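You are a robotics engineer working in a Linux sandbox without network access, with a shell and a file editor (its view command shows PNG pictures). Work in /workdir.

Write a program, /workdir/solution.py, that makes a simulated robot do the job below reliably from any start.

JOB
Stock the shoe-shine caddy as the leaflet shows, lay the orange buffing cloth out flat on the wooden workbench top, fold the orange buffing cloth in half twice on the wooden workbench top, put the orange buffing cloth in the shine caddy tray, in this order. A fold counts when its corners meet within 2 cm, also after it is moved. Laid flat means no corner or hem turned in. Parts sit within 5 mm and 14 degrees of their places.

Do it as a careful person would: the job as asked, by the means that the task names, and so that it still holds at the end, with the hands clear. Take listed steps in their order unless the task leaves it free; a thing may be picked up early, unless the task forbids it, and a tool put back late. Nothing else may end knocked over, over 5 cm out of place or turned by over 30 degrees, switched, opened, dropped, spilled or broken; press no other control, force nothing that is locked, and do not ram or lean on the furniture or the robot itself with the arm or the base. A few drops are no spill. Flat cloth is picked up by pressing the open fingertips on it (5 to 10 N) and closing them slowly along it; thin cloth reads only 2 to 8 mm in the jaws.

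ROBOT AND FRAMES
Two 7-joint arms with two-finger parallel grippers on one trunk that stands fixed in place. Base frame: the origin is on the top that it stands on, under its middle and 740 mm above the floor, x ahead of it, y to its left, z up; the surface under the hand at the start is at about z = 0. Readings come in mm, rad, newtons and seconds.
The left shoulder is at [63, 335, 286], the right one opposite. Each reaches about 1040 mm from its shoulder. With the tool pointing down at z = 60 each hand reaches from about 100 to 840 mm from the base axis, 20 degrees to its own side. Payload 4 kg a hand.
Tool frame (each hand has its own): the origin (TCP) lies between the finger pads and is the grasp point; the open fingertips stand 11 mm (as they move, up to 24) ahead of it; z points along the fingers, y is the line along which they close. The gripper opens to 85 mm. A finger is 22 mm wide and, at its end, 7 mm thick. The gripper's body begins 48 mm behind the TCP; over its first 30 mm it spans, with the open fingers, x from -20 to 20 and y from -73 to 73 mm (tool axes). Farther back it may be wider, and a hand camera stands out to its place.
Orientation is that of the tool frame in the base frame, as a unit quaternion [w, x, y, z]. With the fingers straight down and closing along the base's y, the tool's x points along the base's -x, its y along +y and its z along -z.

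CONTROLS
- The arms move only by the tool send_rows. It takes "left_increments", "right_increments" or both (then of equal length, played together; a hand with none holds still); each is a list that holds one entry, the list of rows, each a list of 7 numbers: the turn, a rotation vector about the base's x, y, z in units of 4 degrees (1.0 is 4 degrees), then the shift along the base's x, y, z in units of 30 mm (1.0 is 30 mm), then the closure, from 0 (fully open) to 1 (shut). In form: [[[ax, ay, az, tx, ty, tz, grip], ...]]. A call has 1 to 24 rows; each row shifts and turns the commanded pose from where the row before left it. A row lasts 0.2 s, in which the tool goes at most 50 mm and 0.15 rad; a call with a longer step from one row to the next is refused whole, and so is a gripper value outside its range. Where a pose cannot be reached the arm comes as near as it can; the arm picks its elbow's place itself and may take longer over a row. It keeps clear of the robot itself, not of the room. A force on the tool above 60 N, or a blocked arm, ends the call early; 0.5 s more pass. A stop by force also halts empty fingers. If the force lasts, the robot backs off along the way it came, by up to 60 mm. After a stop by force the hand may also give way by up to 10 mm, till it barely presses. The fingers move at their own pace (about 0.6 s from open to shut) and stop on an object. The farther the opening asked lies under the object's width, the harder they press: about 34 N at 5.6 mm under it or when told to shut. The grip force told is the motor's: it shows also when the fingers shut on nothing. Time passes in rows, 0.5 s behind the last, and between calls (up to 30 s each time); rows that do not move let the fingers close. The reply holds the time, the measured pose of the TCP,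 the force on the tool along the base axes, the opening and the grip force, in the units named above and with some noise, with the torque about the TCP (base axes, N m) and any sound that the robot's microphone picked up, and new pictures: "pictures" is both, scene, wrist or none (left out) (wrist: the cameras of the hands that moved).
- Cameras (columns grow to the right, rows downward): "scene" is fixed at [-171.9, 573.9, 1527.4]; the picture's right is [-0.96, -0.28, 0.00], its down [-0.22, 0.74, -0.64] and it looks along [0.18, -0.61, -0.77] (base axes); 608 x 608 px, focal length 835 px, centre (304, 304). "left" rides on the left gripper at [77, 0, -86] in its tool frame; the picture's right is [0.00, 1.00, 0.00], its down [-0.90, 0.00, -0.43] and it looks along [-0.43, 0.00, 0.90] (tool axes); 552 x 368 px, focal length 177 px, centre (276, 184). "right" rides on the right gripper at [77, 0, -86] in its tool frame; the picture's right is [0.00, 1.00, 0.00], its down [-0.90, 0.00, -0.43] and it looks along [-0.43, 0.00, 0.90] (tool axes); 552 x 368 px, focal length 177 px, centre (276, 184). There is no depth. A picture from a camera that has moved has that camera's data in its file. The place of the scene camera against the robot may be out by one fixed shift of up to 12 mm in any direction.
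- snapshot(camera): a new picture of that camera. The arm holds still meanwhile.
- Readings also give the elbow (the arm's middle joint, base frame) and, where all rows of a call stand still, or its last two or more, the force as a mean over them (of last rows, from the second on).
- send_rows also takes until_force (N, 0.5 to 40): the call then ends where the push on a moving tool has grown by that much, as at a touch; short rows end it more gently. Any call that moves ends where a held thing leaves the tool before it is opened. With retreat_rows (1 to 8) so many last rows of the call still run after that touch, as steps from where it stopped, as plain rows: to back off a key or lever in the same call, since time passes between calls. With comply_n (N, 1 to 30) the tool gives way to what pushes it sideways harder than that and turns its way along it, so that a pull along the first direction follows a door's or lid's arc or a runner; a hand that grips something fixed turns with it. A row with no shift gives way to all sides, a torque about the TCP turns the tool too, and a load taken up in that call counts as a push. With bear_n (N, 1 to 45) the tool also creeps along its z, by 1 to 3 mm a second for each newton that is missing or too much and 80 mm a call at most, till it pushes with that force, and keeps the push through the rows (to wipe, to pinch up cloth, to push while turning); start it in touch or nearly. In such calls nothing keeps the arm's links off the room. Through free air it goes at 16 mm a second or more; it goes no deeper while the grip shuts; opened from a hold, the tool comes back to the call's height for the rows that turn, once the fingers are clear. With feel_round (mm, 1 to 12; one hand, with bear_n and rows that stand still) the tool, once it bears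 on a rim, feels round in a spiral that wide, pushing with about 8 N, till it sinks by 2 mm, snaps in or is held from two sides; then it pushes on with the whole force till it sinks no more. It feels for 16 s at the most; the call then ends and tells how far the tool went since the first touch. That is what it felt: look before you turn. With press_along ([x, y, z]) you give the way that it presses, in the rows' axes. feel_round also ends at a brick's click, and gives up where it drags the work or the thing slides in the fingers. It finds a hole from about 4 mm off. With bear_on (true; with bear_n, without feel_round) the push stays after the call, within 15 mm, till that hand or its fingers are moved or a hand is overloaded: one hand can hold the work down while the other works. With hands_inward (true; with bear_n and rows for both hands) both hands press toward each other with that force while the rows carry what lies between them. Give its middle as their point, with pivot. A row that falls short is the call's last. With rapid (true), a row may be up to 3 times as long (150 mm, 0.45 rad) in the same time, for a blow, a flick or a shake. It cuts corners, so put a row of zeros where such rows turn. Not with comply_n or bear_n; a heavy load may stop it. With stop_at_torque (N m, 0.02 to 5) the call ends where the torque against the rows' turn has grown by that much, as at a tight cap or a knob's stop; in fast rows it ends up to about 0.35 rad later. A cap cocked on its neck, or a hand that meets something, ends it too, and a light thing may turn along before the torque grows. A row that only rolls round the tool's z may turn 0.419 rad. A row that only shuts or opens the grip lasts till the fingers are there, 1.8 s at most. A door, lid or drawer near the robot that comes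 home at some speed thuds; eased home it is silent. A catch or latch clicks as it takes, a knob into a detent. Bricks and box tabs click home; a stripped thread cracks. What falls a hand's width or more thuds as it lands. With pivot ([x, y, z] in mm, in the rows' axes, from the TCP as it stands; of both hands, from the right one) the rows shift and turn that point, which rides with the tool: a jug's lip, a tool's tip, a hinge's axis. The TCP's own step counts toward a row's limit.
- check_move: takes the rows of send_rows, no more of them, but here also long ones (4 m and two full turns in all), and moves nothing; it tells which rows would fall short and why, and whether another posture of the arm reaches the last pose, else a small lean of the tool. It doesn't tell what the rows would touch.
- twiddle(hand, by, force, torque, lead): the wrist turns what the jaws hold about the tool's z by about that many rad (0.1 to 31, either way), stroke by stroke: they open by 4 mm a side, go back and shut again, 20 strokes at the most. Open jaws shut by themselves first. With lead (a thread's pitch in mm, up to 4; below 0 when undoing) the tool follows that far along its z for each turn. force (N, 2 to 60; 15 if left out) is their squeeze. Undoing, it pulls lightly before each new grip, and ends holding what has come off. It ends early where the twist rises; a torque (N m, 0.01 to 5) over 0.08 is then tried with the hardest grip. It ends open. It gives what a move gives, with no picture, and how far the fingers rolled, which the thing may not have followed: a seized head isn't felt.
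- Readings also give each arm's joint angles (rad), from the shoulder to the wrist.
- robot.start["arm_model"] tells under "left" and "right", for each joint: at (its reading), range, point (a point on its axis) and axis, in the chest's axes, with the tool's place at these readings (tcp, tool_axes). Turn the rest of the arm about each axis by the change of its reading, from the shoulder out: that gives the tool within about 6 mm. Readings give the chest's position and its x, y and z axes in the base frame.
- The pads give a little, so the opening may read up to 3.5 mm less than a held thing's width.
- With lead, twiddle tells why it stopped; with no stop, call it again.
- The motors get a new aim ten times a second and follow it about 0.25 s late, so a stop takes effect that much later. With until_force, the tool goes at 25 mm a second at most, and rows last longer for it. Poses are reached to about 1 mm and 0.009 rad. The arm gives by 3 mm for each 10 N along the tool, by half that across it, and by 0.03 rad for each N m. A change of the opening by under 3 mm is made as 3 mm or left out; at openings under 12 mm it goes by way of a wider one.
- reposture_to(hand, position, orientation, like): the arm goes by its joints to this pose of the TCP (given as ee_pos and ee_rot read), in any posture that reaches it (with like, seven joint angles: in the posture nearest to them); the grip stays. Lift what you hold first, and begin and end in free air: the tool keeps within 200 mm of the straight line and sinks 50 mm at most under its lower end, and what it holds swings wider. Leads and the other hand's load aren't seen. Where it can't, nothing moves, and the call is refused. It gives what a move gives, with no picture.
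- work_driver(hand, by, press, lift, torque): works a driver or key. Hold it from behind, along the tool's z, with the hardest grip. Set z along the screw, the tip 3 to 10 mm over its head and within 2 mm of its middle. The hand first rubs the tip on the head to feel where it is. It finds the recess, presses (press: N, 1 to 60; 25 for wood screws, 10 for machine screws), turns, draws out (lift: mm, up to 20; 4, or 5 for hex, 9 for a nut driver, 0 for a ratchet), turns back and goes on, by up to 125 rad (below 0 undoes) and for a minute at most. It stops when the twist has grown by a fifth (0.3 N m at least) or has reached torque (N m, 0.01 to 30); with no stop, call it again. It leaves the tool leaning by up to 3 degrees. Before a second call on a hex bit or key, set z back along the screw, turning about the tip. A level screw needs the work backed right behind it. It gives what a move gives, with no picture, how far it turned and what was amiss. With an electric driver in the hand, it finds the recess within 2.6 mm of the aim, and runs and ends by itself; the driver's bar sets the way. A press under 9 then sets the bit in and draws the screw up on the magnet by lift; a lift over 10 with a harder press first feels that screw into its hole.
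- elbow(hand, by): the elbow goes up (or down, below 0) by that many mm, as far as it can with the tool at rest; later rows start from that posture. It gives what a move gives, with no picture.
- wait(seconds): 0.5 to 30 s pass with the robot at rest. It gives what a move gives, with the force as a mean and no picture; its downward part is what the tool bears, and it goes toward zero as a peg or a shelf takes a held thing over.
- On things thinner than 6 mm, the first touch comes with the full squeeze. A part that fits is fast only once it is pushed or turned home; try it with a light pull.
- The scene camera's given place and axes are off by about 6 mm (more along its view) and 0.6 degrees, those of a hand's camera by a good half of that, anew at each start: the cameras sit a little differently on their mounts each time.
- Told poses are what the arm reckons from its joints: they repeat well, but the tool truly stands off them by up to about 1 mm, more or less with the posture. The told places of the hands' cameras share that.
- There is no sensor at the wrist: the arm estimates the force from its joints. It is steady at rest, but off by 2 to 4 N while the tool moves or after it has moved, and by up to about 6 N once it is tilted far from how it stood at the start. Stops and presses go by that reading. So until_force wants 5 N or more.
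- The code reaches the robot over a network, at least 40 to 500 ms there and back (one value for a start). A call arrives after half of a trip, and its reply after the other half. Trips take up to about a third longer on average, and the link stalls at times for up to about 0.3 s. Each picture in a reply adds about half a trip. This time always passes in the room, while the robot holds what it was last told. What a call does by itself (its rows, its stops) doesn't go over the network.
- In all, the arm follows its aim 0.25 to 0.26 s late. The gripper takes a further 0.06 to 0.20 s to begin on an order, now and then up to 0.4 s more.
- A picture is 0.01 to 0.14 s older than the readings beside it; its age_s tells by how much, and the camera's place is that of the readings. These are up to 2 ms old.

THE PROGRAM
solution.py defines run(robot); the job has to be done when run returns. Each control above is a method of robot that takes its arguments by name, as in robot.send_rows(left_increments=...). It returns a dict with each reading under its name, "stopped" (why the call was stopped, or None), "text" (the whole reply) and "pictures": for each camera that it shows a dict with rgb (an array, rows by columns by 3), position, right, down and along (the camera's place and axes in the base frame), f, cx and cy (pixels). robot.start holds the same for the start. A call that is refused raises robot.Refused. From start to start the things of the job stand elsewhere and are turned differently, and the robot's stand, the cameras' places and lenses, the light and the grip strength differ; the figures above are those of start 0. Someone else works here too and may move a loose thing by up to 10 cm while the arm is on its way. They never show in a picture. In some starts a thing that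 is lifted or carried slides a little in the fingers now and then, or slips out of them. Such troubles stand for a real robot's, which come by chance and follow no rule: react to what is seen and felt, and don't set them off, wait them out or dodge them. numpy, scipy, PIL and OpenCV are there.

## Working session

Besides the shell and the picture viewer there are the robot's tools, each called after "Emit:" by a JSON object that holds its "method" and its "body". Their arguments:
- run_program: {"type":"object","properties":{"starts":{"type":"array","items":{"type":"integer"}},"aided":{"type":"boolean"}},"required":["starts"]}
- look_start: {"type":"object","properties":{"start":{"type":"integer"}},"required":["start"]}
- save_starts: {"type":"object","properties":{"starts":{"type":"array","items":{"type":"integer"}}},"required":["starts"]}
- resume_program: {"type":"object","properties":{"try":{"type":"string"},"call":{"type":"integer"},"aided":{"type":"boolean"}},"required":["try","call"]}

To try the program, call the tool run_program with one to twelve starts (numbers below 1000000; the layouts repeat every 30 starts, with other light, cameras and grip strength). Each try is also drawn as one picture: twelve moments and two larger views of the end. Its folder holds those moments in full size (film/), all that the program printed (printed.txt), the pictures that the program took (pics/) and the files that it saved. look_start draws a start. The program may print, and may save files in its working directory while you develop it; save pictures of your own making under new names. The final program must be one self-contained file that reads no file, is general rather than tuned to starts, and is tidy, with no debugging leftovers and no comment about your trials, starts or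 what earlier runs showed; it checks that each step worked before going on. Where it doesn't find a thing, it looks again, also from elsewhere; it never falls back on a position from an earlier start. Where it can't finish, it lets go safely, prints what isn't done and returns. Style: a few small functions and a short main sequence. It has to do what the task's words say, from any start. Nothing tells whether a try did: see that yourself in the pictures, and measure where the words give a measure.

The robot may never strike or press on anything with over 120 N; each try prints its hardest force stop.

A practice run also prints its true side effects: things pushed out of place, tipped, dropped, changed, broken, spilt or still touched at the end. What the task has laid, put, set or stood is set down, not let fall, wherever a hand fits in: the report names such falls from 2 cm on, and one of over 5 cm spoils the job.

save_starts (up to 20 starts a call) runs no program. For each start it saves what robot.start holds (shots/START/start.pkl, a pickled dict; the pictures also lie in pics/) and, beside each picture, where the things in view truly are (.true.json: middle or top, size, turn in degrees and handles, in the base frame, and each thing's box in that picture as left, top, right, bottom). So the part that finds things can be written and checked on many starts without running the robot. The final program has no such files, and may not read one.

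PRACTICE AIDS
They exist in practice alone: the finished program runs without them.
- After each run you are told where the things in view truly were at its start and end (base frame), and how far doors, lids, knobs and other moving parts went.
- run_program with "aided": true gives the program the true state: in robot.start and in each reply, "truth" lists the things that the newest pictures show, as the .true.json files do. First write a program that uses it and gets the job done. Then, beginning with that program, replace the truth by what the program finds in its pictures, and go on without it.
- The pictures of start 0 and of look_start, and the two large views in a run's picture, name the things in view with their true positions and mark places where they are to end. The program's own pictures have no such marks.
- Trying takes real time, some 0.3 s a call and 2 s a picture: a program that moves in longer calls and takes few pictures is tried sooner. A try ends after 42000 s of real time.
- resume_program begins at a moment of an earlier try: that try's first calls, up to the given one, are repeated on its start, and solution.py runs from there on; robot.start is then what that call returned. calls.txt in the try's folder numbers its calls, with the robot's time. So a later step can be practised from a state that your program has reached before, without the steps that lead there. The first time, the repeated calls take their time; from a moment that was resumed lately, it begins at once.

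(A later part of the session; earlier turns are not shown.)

View /tmp/a.png

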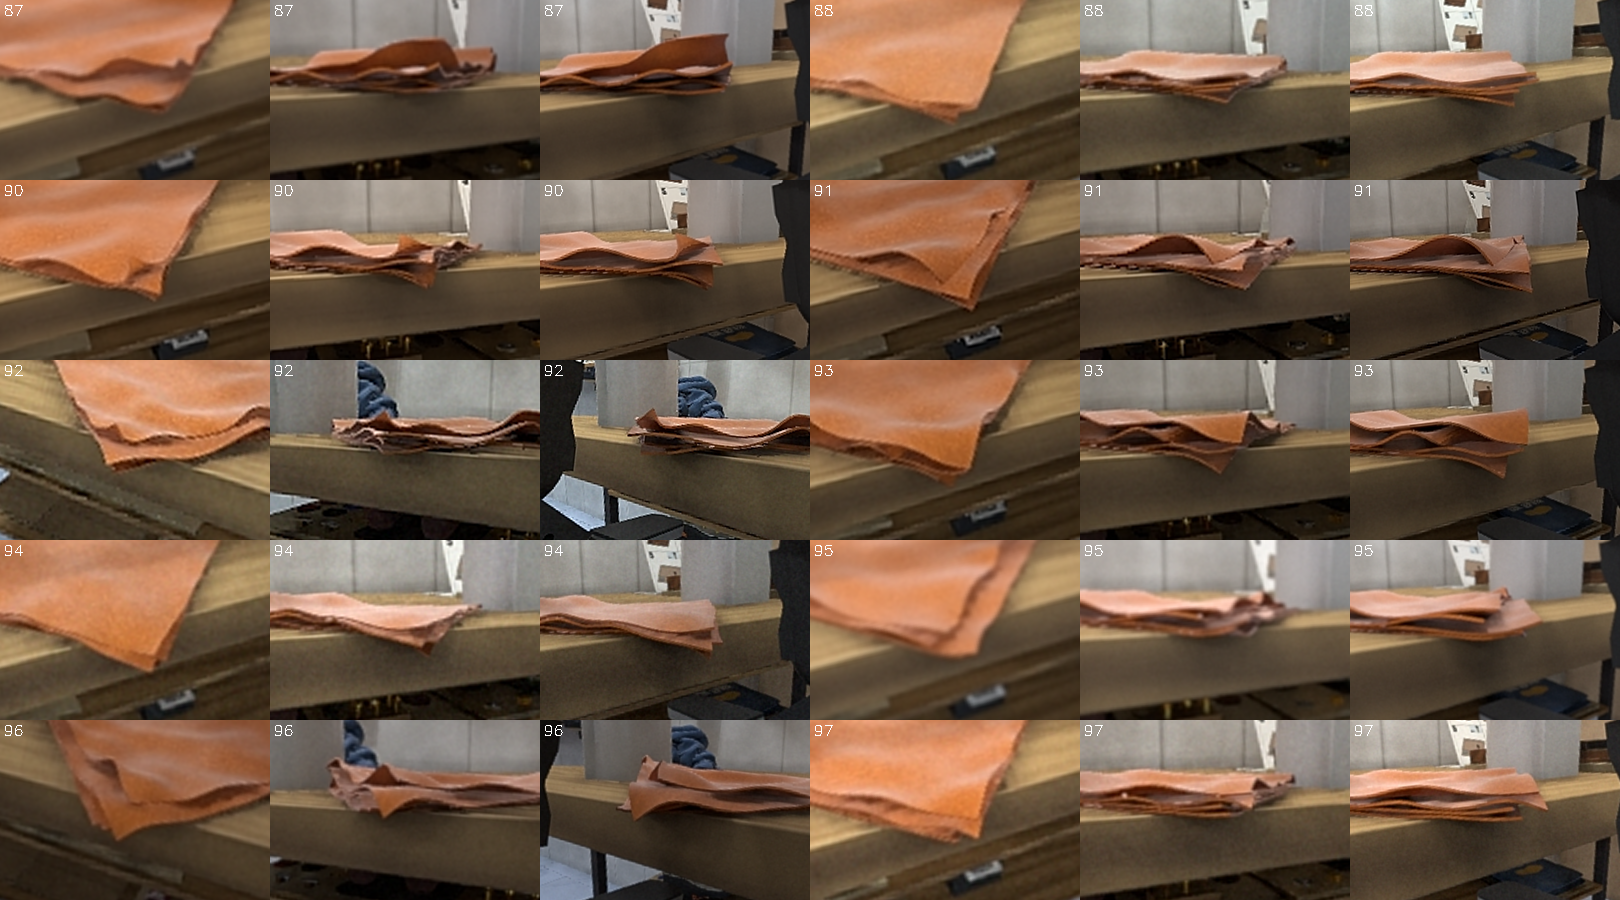

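```bash
cd /workdir; wc -l dev/p*.py
```

```text
    18 dev/p0_head.py
   177 dev/p1_view.py
   302 dev/p2_arm.py
   354 dev/p3_find.py
   232 dev/p4_stock.py
    59 dev/p4b_leaflet.py
   802 dev/p5_cloth.py
    45 dev/p6_main.py
    13 dev/pics.py
  2002 total
```

```bash
cd /workdir; sed -n 1,420p dev/p5_cloth.py
```

```text
# ---------------------------------------------------------------- seeing the cloth

SHORT, LONG = 294.0, 315.0
CLOTH = (SHORT * LONG) ** 0.5
SHARP = 9.5  # a corner of which more than this is missing from the outline is turned in
RAISED = 14.0  # a corner that stands higher than this is curled
HEAP = 0.28  # cloth that covers less than this share of its full size is a heap
PATIENCE = 9000  # seconds after which no new try at the cloth is begun
FOUR_LAYERS = 3.6  # the shut fingers read more than this on four layers, and less on three


def cloth_outline(view, bench):
    """The largest orange patch on the bench or in the tray, as evenly spaced points that run anticlockwise round it."""
    image = ((view.tones - bench.wood) @ np.float32([1, 0.6, 0, 0])) * view.free
    for z in (3, 24):
        orange = cv2.GaussianBlur(view.at(image, PLAN.points + UP * (z - 3)), (0, 0), 0.6) * bench.top
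        mask = largest_patch(ndimage.binary_opening(orange > 0.3, iterations=6))
        if mask.sum() * PLAN.cell ** 2 < 0.05 * CLOTH ** 2:
            return None
        if not in_caddy(bench.caddy, PLAN.points[mask].mean(0)):
            break
    mask = largest_patch(ndimage.binary_opening(orange > (0.42 + z / 150) * np.median(orange[mask]), iterations=2))
    contour = max(cv2.findContours(mask.astype(np.uint8), cv2.RETR_EXTERNAL, cv2.CHAIN_APPROX_NONE)[0], key=len)
    ring = PLAN.place(ndimage.gaussian_filter1d(contour[:, 0].astype(float), 1.0, axis=0, mode='wrap'))
    run = np.r_[0, np.cumsum(np.linalg.norm(np.roll(ring, -1, 0) - ring, axis=1))]
    even = np.arange(0, run[-1], 2.0)
    ring = np.stack([np.interp(even, run[:-1], ring[:, k], period=run[-1]) for k in range(3)], 1)
    return ring if area_of(ring) > 0 else ring[::-1]


def area_of(ring):
    return np.cross(ring, np.roll(ring, -1, 0))[:, 2].sum() / 2


def tips_of(ring):
    """The outline's points that stick out: the index of each, its inward bearing and its odds of being a corner."""
    def opening(near, far):
        ahead, behind = np.roll(ring, -far, 0) - np.roll(ring, -near, 0), np.roll(ring, far, 0) - np.roll(ring, near, 0)
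        return np.arctan2(np.cross(ahead, behind)[:, 2], dot(ahead, behind)) % (2 * np.pi), ahead

    sharp, (wide, ahead) = opening(0, 12)[0], opening(4, 16)
    odds = 2.5 - 1.6 * np.maximum(sharp, 1.6) + 0.3 * np.exp(-((wide - np.pi / 2) / 0.4) ** 2)
    picks = np.flatnonzero((sharp == ndimage.minimum_filter1d(sharp, 21, mode='wrap')) & (sharp < max(2.6, sharp.min() + 0.1)))
    return [(k, bearing(ahead[k]) + wide[k] / 2, odds[k]) for k in picks]


def hem_odds(ring, first, last):
    """The log odds that two tips are the corners of one hem: best if they are sharp and a long straight edge joins them."""
    edge = min((np.roll(ring, -i, 0)[:(j - i) % len(ring) + 1] for i, j in permutations((first[0], last[0]))), key=len)
    length, bent = np.linalg.norm(edge[-1] - edge[0]), np.ptp(edge @ np.cross(UP, unit(edge[-1] - edge[0])))
    return first[2] + last[2] + min(length, 290) / 80 - max(length - LONG - 3, 0) / 10 - 0.9 * np.log(bent + 3) - 9 * (length < 160)


def side_of(ring, a, b, reach):
    """The straight line, as a point and a direction, that the outline follows from near a to near b."""
    way = unit(b - a)
    share, off = (ring - a) @ way / np.linalg.norm(b - a), (ring - a) @ np.cross(UP, way)
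    near = ring[(abs(off) < reach) & (abs(share - 0.5) < 0.42)]
    if len(near) < 15:
        return a, way
    return near.mean(0), np.linalg.svd(near - near.mean(0), full_matrices=False)[2][0]


class Sheet:
    """The cloth's outline, with the four-sided figure that fits it and how far the two differ.

    If it was seen there before, its corners keep their order and their heights.
    """

    def __init__(self, ring, before=None):
        corners = np.array([at_height(p, 3) for p in cv2.boxPoints(cv2.minAreaRect(ring[:, :2].astype(np.float32)))])
        corners = corners if area_of(corners) > 0 else corners[::-1]
        for reach in (30, 14, 8):
            sides = [side_of(ring, corners[k - 1], corners[k], reach) for k in range(4)]
            corners = np.array([p + d * np.cross(q - p, e)[2] / (np.cross(d, e)[2] + 1e-9)
                                for (p, d), (q, e) in zip(sides, sides[1:] + sides[:1])])
        if before:
            corners = np.roll(corners, -np.linalg.norm(corners - before.corners[0], axis=1).argmin(), 0)
        edges, self.heights = np.roll(corners, -1, 0) - corners, before.heights if before else np.zeros(4)
        self.ring, self.corners, self.middle = ring, corners, ring.mean(0)
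        self.share, self.sides = area_of(ring) / CLOTH ** 2, np.linalg.norm(edges, axis=1)
        self.blunt = np.linalg.norm(ring - corners[:, None], axis=-1).min(1)
        off = abs(np.cross(unit(edges), ring[:, None] - corners)[..., 2])
        self.ragged = np.array([off[off.argmin(1) == k, k].max(initial=0) for k in range(4)])
        self.lacking = self.short_of([SHORT, LONG])
        self.flaws = self.lacking + 2 * np.maximum(self.ragged - 7, 0)

    def short_of(self, size):
        return min((np.tile(pair, 2) - self.sides for pair in permutations(size)), key=np.linalg.norm)

    def fits(self, size, under, over, blunt, ragged):
        """Whether the outline is a rectangle of that size, within these limits."""
        lacking = self.short_of(size)
        return -over < lacking.min() and lacking.max() < under and self.blunt.max() < blunt and self.ragged.max() < ragged

    def is_whole(self, lacking, blunt, ragged):
        return self.fits([SHORT, LONG], lacking, 25, blunt, ragged)

    def is_spread(self):
        return self.share > 0.85 and self.is_whole(55, 38, 38)

    def is_flat(self, leeway):
        return self.is_whole(10.5 + leeway, 9 + leeway / 8, 9 + leeway / 2)

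    def inside(self, k, depth):
        """The point so far within a corner."""
        return self.corners[k] + depth * unit(unit(self.corners[[k - 1, k - 3]] - self.corners[k]).sum(0))

    def side(self, k):
        return self.corners[[k, (k + 1) % 4]]

    def axis(self, way, diagonal=False):
        """The back and the front end of the middle line or diagonal that reaches farthest that way."""
        ends = self.corners if diagonal else (self.corners + np.roll(self.corners, 1, 0)) / 2
        return max(((ends[k - 2], ends[k]) for k in range(4)), key=lambda pair: (pair[1] - pair[0]) @ way)

    def misfit(self, middle, way, diagonal):
        """How far the cloth is from lying there with such an axis."""
        back, front = self.axis(way, diagonal)
        return np.linalg.norm((self.middle - middle)[:2]) + 100 * np.linalg.norm(unit(front - back) - way)

    def length(self, way):
        return np.linalg.norm(np.subtract(*self.axis(way)))


def look_down(hands, bench, point, height):
    """Takes a picture with the right hand's camera that high over the point."""
    left, right = hands
    turns = np.arange(-2, 3) * np.pi / 4
    rot = turn(LEANS)[:, None] @ pointing(bearing(right.shoulder - point) + turns)
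    pos = at_height(point, height) - rot @ [162 - height / 4, 0, -86]
    merit = np.minimum(right.room(pos, rot, OPEN, bench.solids + [left.at_rest()]), 20) * 3
    best = np.unravel_index((merit - 100 * abs(rot[..., 2, 0]) - 20 * abs(rot[..., 2, 1]) - 4 * abs(turns)).argmax(), merit.shape)
    take_places(hands, {right: (pos[best], rot[best])})
    return right.look()


def find_cloth(hands, bench, guess, height=525):
    """Looks down on the cloth from over its middle."""
    others = [bench.middle + bench.frame.axes @ [u, v, 0] for u, v in ((0, 0), (0, -200), (300, -200))]
    for _ in range(6):
        ring = cloth_outline(look_down(hands, bench, guess, height), bench)
        if ring is not None and np.linalg.norm((ring.mean(0) - guess)[:2]) < 70:
            return Sheet(ring)
        if ring is None and not others:
            break
        guess = others.pop(0) if ring is None else ring.mean(0)
    raise Unfinished('the cloth is not to be seen')


def measure_brink(hands, bench):
    """Gives the left hand a resting place well away from the brink, and measures the bench's edge there from close by."""
    left, brink = hands[0], bench.brink
    rests = [(at_height(left.shoulder + 320 * heading(angle), 430), pointing(angle + 2.17)) for angle in np.radians([-90, -60, -30])]
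    left.rest = max(rests, key=lambda rest: 20 * min(left.room(*rest, OPEN, bench.solids), 10) + min(
        np.linalg.norm((rest[0] - place)[:2]) for place in (brink.origin, bench.middle)))
    view, edge = look_down(hands, bench, brink.world([-40, 0, 0]), 420), line([0, -80, 0], [0, 80, 0], 40)
    (by,), _ = fit_edges(lambda x: [view.drawn(placed(edge, brink.axes, brink.world([x[0], 0, 0])))], [0], [20], [view.edges], (9, 4, 2))
    note('brink', bench.caddy.local(brink.world([by, 0, 0])), _)
    bench.brink = Frame(*brink.world([by, 0, 0])[:2], brink.yaw)


# ---------------------------------------------------------------- carrying the cloth

class Pinch:
    """A place to pinch: the point where the ridge comes to stand, its bearing and the opening to start from.

    Slant is the angle between the ridge and the cloth's trail when it is laid; leeway lists other turns that will do.
    With a sweep, one finger stays put and the other comes to it in that direction.
    """

    def __init__(self, point, ridge, gap, slant=np.pi / 2, leeway=(), sweep=0 * UP, level=0):
        self.point, self.ridge, self.gap = at_height(point, level + 1), ridge, gap
        self.slant, self.turns, self.sweep = slant, np.r_[0, leeway], sweep

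    def moved(self, old, new):
        """The same pinch once the cloth has gone from one frame to another."""
        return Pinch(new.world(old.local(self.point)), self.ridge + new.yaw - old.yaw, self.gap, self.slant, self.turns[1:])


class Carry:
    """A way to move the cloth: each hand's poses, from over its pinch, through the pinch, along its track."""

    def __init__(self, merit, *holds):
        self.merit, self.gap = merit, holds[0][1].gap
        self.poses = {hand: (pos, rot) for hand, _, pos, rot in holds}
        self.still = {hand: np.sign(rot[1, :, 1] @ pinch.sweep) for hand, pinch, _, rot in holds}
        self.lane, self.size, self.taut, self.pressed = None, None, False, False

    def at(self, k, up=0.0):
        return {hand: (pos[k] + UP * up, rot[k]) for hand, (pos, rot) in self.poses.items()}

    def rest(self, first):
        return [self.at(k) for k in range(first, len(next(iter(self.poses.values()))[0]))]

    def span(self, k):
        (a, _), (b, _) = self.poses.values()
        return np.linalg.norm(a[k] - b[k])

    def widen(self, by, first):
        (a, _), (b, _) = self.poses.values()
        step = unit((a - b)[first:] * [1, 1, 0]) * by / 2
        a[first:] += step
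        b[first:] -= step


def pinch_poses(hand, pinch, solids):
    """The poses in which the fingertips can stand on the cloth: their yaws, places, axes and merits."""
    turns, halves, pitches = np.array(list(product(pinch.turns, (0, np.pi), np.linspace(-0.6, 0.6, 7)))).T
    yaws = pinch.ridge + turns + halves
    rot = pointing(yaws, pitches)
    pos = pinch.point - pinch.gap / 2 * pinch.sweep - tip_ahead(pinch.gap) * rot[..., 2] + times(11 * abs(np.sin(pitches)) + 1, UP)
    room = np.min([hand.room(pos + UP * up, rot, pinch.gap, solids) for up in (0, 80)], axis=0)
    merit = np.minimum(room, 25) - 50 * abs(pitches) - 25 * abs(turns)
    return [values[room > 6] for values in (yaws, pos, rot, merit)]


def holds_for(hand, pinch, track, solids, other=None):
    """A hand's best ways to pinch and then to follow a track (points, and the cloth's turns and leans there).

    On a track with leans the hand moves as one with the cloth. On others it leans to gain room, also from the other
    hand, whose pinch and track are then given.
    """
    firm = len(track) > 2
    points, others = (np.r_[[at_height(job[0].point, HOVER)], job[1][0]] for job in ((pinch, track), other or (pinch, track)))
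    yaws, pos, rot, merit = pinch_poses(hand, pinch, solids + [hand_over(other[0].point)] if other and not firm else solids)
    if not len(yaws):
        return pos, rot, merit
    wanted = pointing(yaws[:, None] + np.r_[0, track[1]])
    _, rots, room = hand.eased(points, wanted, solids + [hand_over(others[:, None, None])] if other else solids, tip_ahead(0), 20)
    if firm:
        rots[:, 1:] = wanted[:, 1:] = turn(track[2]) @ turn(times(track[1], UP)) @ rot[:, None]
        room = hand.room(points - tip_ahead(0) * rots[..., 2], rots, 20, solids)
    leaning, room = arccos(dot(rots[..., 2], wanted[..., 2])), room.min(1)
    pos, rot = np.insert(points - tip_ahead(0) * rots[..., 2], 1, pos, axis=1), np.insert(rots, 1, rot, axis=1)
    swivel, twist = abs(np.diff(hand.posture(pos, rot)[1][..., [4, 6]], axis=1)).T
    merit = merit + np.minimum(room, 25) - 20 * (leaning.mean(1) + leaning[:, -1]) - 6 * firm * swivel.sum(0)
    merit = np.where((room > 5) & (twist.max(0) < np.pi), merit, -np.inf)
    best = [k for k in np.argsort(-merit) if merit[k] > -np.inf and (firm or merit[k] == merit[yaws == yaws[k]].max())]
    return pos[best], rot[best], merit[best]


def hand_over(point):
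    return Solid(point + UP * 230, [60, 0, 170])


def carries_for(hands, pinches, tracks, solids):
    """The ways in which one hand for each pinch can take it along its track."""
    jobs, found, gap = list(zip(pinches, tracks)), [], pinches[0].gap
    if len(jobs) == 1:
        return [Carry(merit, (hand, pinches[0], pos, rot)) for hand in hands for pos, rot, merit in zip(
            *holds_for(hand, *jobs[0], solids + [other.at_rest() for other in hands if other is not hand]))]
    for first, second in (hands, hands[::-1]):
        if unit(first.shoulder - second.shoulder) @ unit(tracks[0][0][-1] - tracks[1][0][-1]) < -0.3:
            continue
        a = holds_for(first, *jobs[0], solids, jobs[1])
        b = holds_for(second, *jobs[1], solids, jobs[0]) if len(a[2]) else a
        if len(b[2]):
            room = apart(first.balls(a[0][:, None], a[1][:, None], gap), second.balls(b[0], b[1], gap)).min(-1)
            merit = a[2][:, None] + b[2] + 0.6 * np.minimum(room, 70)
            i, j = np.unravel_index(np.where(room > 15, merit, -np.inf).argmax(), merit.shape)
            if room[i, j] > 15:
                found.append(Carry(merit[i, j], (first, pinches[0], a[0][i], a[1][i]), (second, pinches[1], b[0][j], b[1][j])))
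    return found


def touches_for(hands, pinches, solids):
    return carries_for(hands, pinches, [(pinch.point[None] + 60 * UP, [0]) for pinch in pinches], solids)


def lanes_on(bench, ahead, turns, shifts=(0, -50, 50)):
    """Places to lay cloth, as (merit, frame): it is drawn in along the frame's x and its held edge ends at the origin."""
    return [(-abs(by) / 5, Frame(*(bench.middle + ahead * heading(yaw) + by * bench.frame.axes[:, 1])[:2], yaw))
            for yaw in bench.frame.yaw + np.radians(turns) for by in shifts]


def trailing(hang, drop, roll=0.0):
    """The way that lays hanging cloth out flat, as rows of place along the lane, height and roll of the hands.

    The hem touches down at a glancing angle. Rolling the fingers back keeps the lower layers from landing short.
    """
    return np.array([[-hang - 90, hang + 14, roll], [-0.95 * hang - 15, 0.92 * hang - 6, roll], [-0.5 * hang - 15, 0.45 * hang, roll],
                     [-25, 28, roll], [0, drop, roll]])


def tracks_to(lane, pinches, laying):
    """How the pinches, the left one first, lift the cloth and lay it in the lane; and how far it swings."""
    leans = times(np.r_[0, 0, laying[0, 2] / 2, laying[:, 2]], lane.axes[:, 1])
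    laying, left, right = lane.world(laying[:, [0, 2, 1]] * [1, 0, 1]), pinches[0].point, pinches[-1].point
    middle, over, high = at_height((left + right) / 2, 0), at_height(laying[0], 0), UP * (laying[0, 2] + 10)
    centres = np.r_[[middle + 40 * UP, middle + high, (middle + over) / 2 + high], laying]
    shares, tracks = np.interp(np.arange(len(centres)), [1, 3], [0, 1]), []
    swung = wrapped(lane.yaw + np.pi / 2 - bearing(left - right)) if len(pinches) == 2 else 0
    for side, pinch in zip((1, -1), pinches):
        turned = swung + wrapped(lane.yaw + np.pi + side * pinch.slant - pinch.ridge - swung)
        across = np.linalg.norm(left - right) * heading(lane.yaw + np.pi / 2 + (shares - 1) * swung)
        tracks.append((centres + side * across / 2, shares * turned, leans)[:2 + leans.any()])
    return tracks, swung


def carries_to(lanes, hands, pinches, laying, bench):
    """The ways to lay the cloth in these lanes. Of two pinches, the first ends on the left."""
    found = []
    for merit, lane in lanes if all(bench.brink.local(pinch.point)[0] < -30 for pinch in pinches) else []:
        tracks, swung = tracks_to(lane, pinches, laying)
        for carry in carries_for(hands, pinches, tracks, bench.solids) if abs(swung) < (1.2 if laying[0, 2] else 2.2) else []:
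            carry.merit, carry.lane = carry.merit + merit - 8 * abs(tracks[0][1][-1]), lane
            found.append(carry)
    return found


def get_ready(hands, carries):
    """Takes the hands over the pinches of the best carry that the arms can follow, and returns it."""
    for carry in sorted(carries, key=lambda carry: -carry.merit)[:8]:
        if take_places(hands, carry.at(0)) and can_move(*carry.rest(1)):
            return carry
    return None


def holds_cloth(hand):
    return hand.opening == 0 and 0.6 < hand.gap < 25


def press_on(carry, force=8):
    """Sets the fingertips on the cloth. Returns whether they got there."""
    for hand in carry.poses:
        hand.opening = carry.gap
    return move(carry.at(1, up=80), carry.at(1, up=25), carry.at(1, up=10), carry.at(1, up=4)) and grip(list(carry.poses), carry.gap, rows=4, bear_n=force)


def stroke(carry, opening, force, roll=0 * UP, onward=0 * UP, outward=0):
    """Opens or shuts fingers that press on the cloth.

    Meanwhile a hand may roll about the fingertip that stays put, or two hands may go onward and away from each other.
    """
    paths, gaps, middle = {}, {}, np.mean([hand.pos for hand in carry.poses], axis=0)
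    for hand, still in carry.still.items():
        shares = np.linspace(0, 1, int(abs(opening - hand.opening) / 6) + 2)[1:]
        gaps[hand] = hand.opening + shares * (opening - hand.opening)
        aside = times(shares, still * (hand.opening - opening) / 2 * hand.rot[:, 1] + onward + outward * unit(at_height(hand.pos - middle, 0)))
        ahead = times(np.maximum(tip_ahead(hand.opening) - tip_ahead(gaps[hand]), 0), hand.rot[:, 2])
        pivot = hand.pos + hand.rot @ [0, -still * hand.opening / 2, tip_ahead(hand.opening)]
        paths[hand] = [(pivot + by @ (pos - pivot), by @ hand.rot) for pos, by in zip(hand.pos + aside + ahead, turn(times(shares, roll)))]
    return send(paths, gaps, bear_n=force)


def lift_off(hands):
    """Lifts fingertips that have stroked the cloth apart. They come back a little, since stretched cloth clings to them."""
    shift(hands, 7 * UP, step=4)
    middle, opening, shares = np.mean([hand.pos for hand in hands], axis=0), hands[0].opening, np.linspace(0.2, 1, 5)
    gaps = np.maximum(opening - 22 * shares, min(opening, 34))
    send({hand: [(hand.pos + UP * (5 * share + tip_ahead(gap) - tip_ahead(opening)) + 14 * share * (not opening) * unit(middle - hand.pos),
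                  hand.rot) for share, gap in zip(shares, gaps)] for hand in hands}, {hand: gaps for hand in hands})
    shift(hands, 24 * UP, step=8)


def pinch_up(carry):
    """Presses the open fingertips on the cloth, shuts them and lifts a little. Returns whether each hand has a fold of it.

    At the two ends of a hem the hands close in meanwhile, or they would draw the cloth from under each other.
    """
    inward = 17 * (carry.taut and carry.span(1) > 228)
    if press_on(carry):
        stroke(carry, 0, 8, outward=-inward)
        shift(carry.poses, UP * 15, step=10)
    if carry.taut:
        carry.widen(-2 * inward, 2)
        carry.widen(min(230 - carry.span(5), 0), 3)
    note('carry', carry)
    return all(holds_cloth(hand) and hand.gap > 1.4 for hand in carry.poses)


def tauten(carry):
    """Draws the hands apart till the cloth between them is straight, and widens the rest of the carry to match."""
    a, b = carry.poses
    way, before, slack = unit((a.pos - b.pos) * [1, 1, 0]), a.force - b.force, 300 - carry.span(5)
    move({a: (a.pos + way * slack / 2, a.rot), b: (b.pos - way * slack / 2, b.rot)}, step=2.5, until_force=7)
    pull = max(0.0, (before - a.force + b.force) @ way / 2)
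    carry.widen((a.pos - b.pos) @ way - carry.span(5) - 0.6 * pull, 5)


def stroke_open(carry):
    """Presses the pinches down and opens them outward, which smooths their ridges. Returns whether that was done."""
    hands, (onward, outward) = list(carry.poses), (20, 17) if carry.taut else (0, 0)
    return (move(carry.at(-1, up=-6)) and grip(hands, 0, rows=4, bear_n=6)
            and stroke(carry, carry.gap + 8, 6, onward=onward * carry.lane.axes[:, 0], outward=outward))


def lay_down(carry):
    """Pinches the cloth, lifts it, lets it come to rest, lays it and lets go. Returns whether it stayed in hand."""
    hands = list(carry.poses)
    done = pinch_up(carry) and move(*carry.rest(2)[:4], step=28)
    for hand in hands * done:
        hand.raise_elbow()
    if done and carry.taut:
        tauten(carry)
    done = done and move(*[carry.at(5)] * 6)
    note('hang', carry)
    done = done and move(*carry.rest(6), step=16)
    if not done and any(holds_cloth(hand) and hand.pos[2] > 70 for hand in hands):
        move(*carry.rest(2)[-2:], step=24)
    note('laid', carry)
    if done and carry.pressed and stroke_open(carry):
        lift_off(hands)
    else:
        grip(hands, 36, 3)
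        shift(hands, UP * 36, step=12)
    note('open', carry)
    return done


# ---------------------------------------------------------------- spreading, folding and putting away

def corner_pinches(sheet, pair, flip, deeper):
    """Pinches on two tips of the outline, first the one that is to end on the left."""
    a, b = (Pinch(sheet.ring[k] + (28 + deeper) * heading(inward), inward, 48 + 1.5 * deeper, np.pi / 4 + flip * np.pi / 2, (-0.5, 0.5))
            for k, inward, _ in pair)
    return (b, a) if (np.cross(a.point - b.point, heading(a.ridge) + heading(b.ridge))[2] > 0) == flip else (a, b)
```

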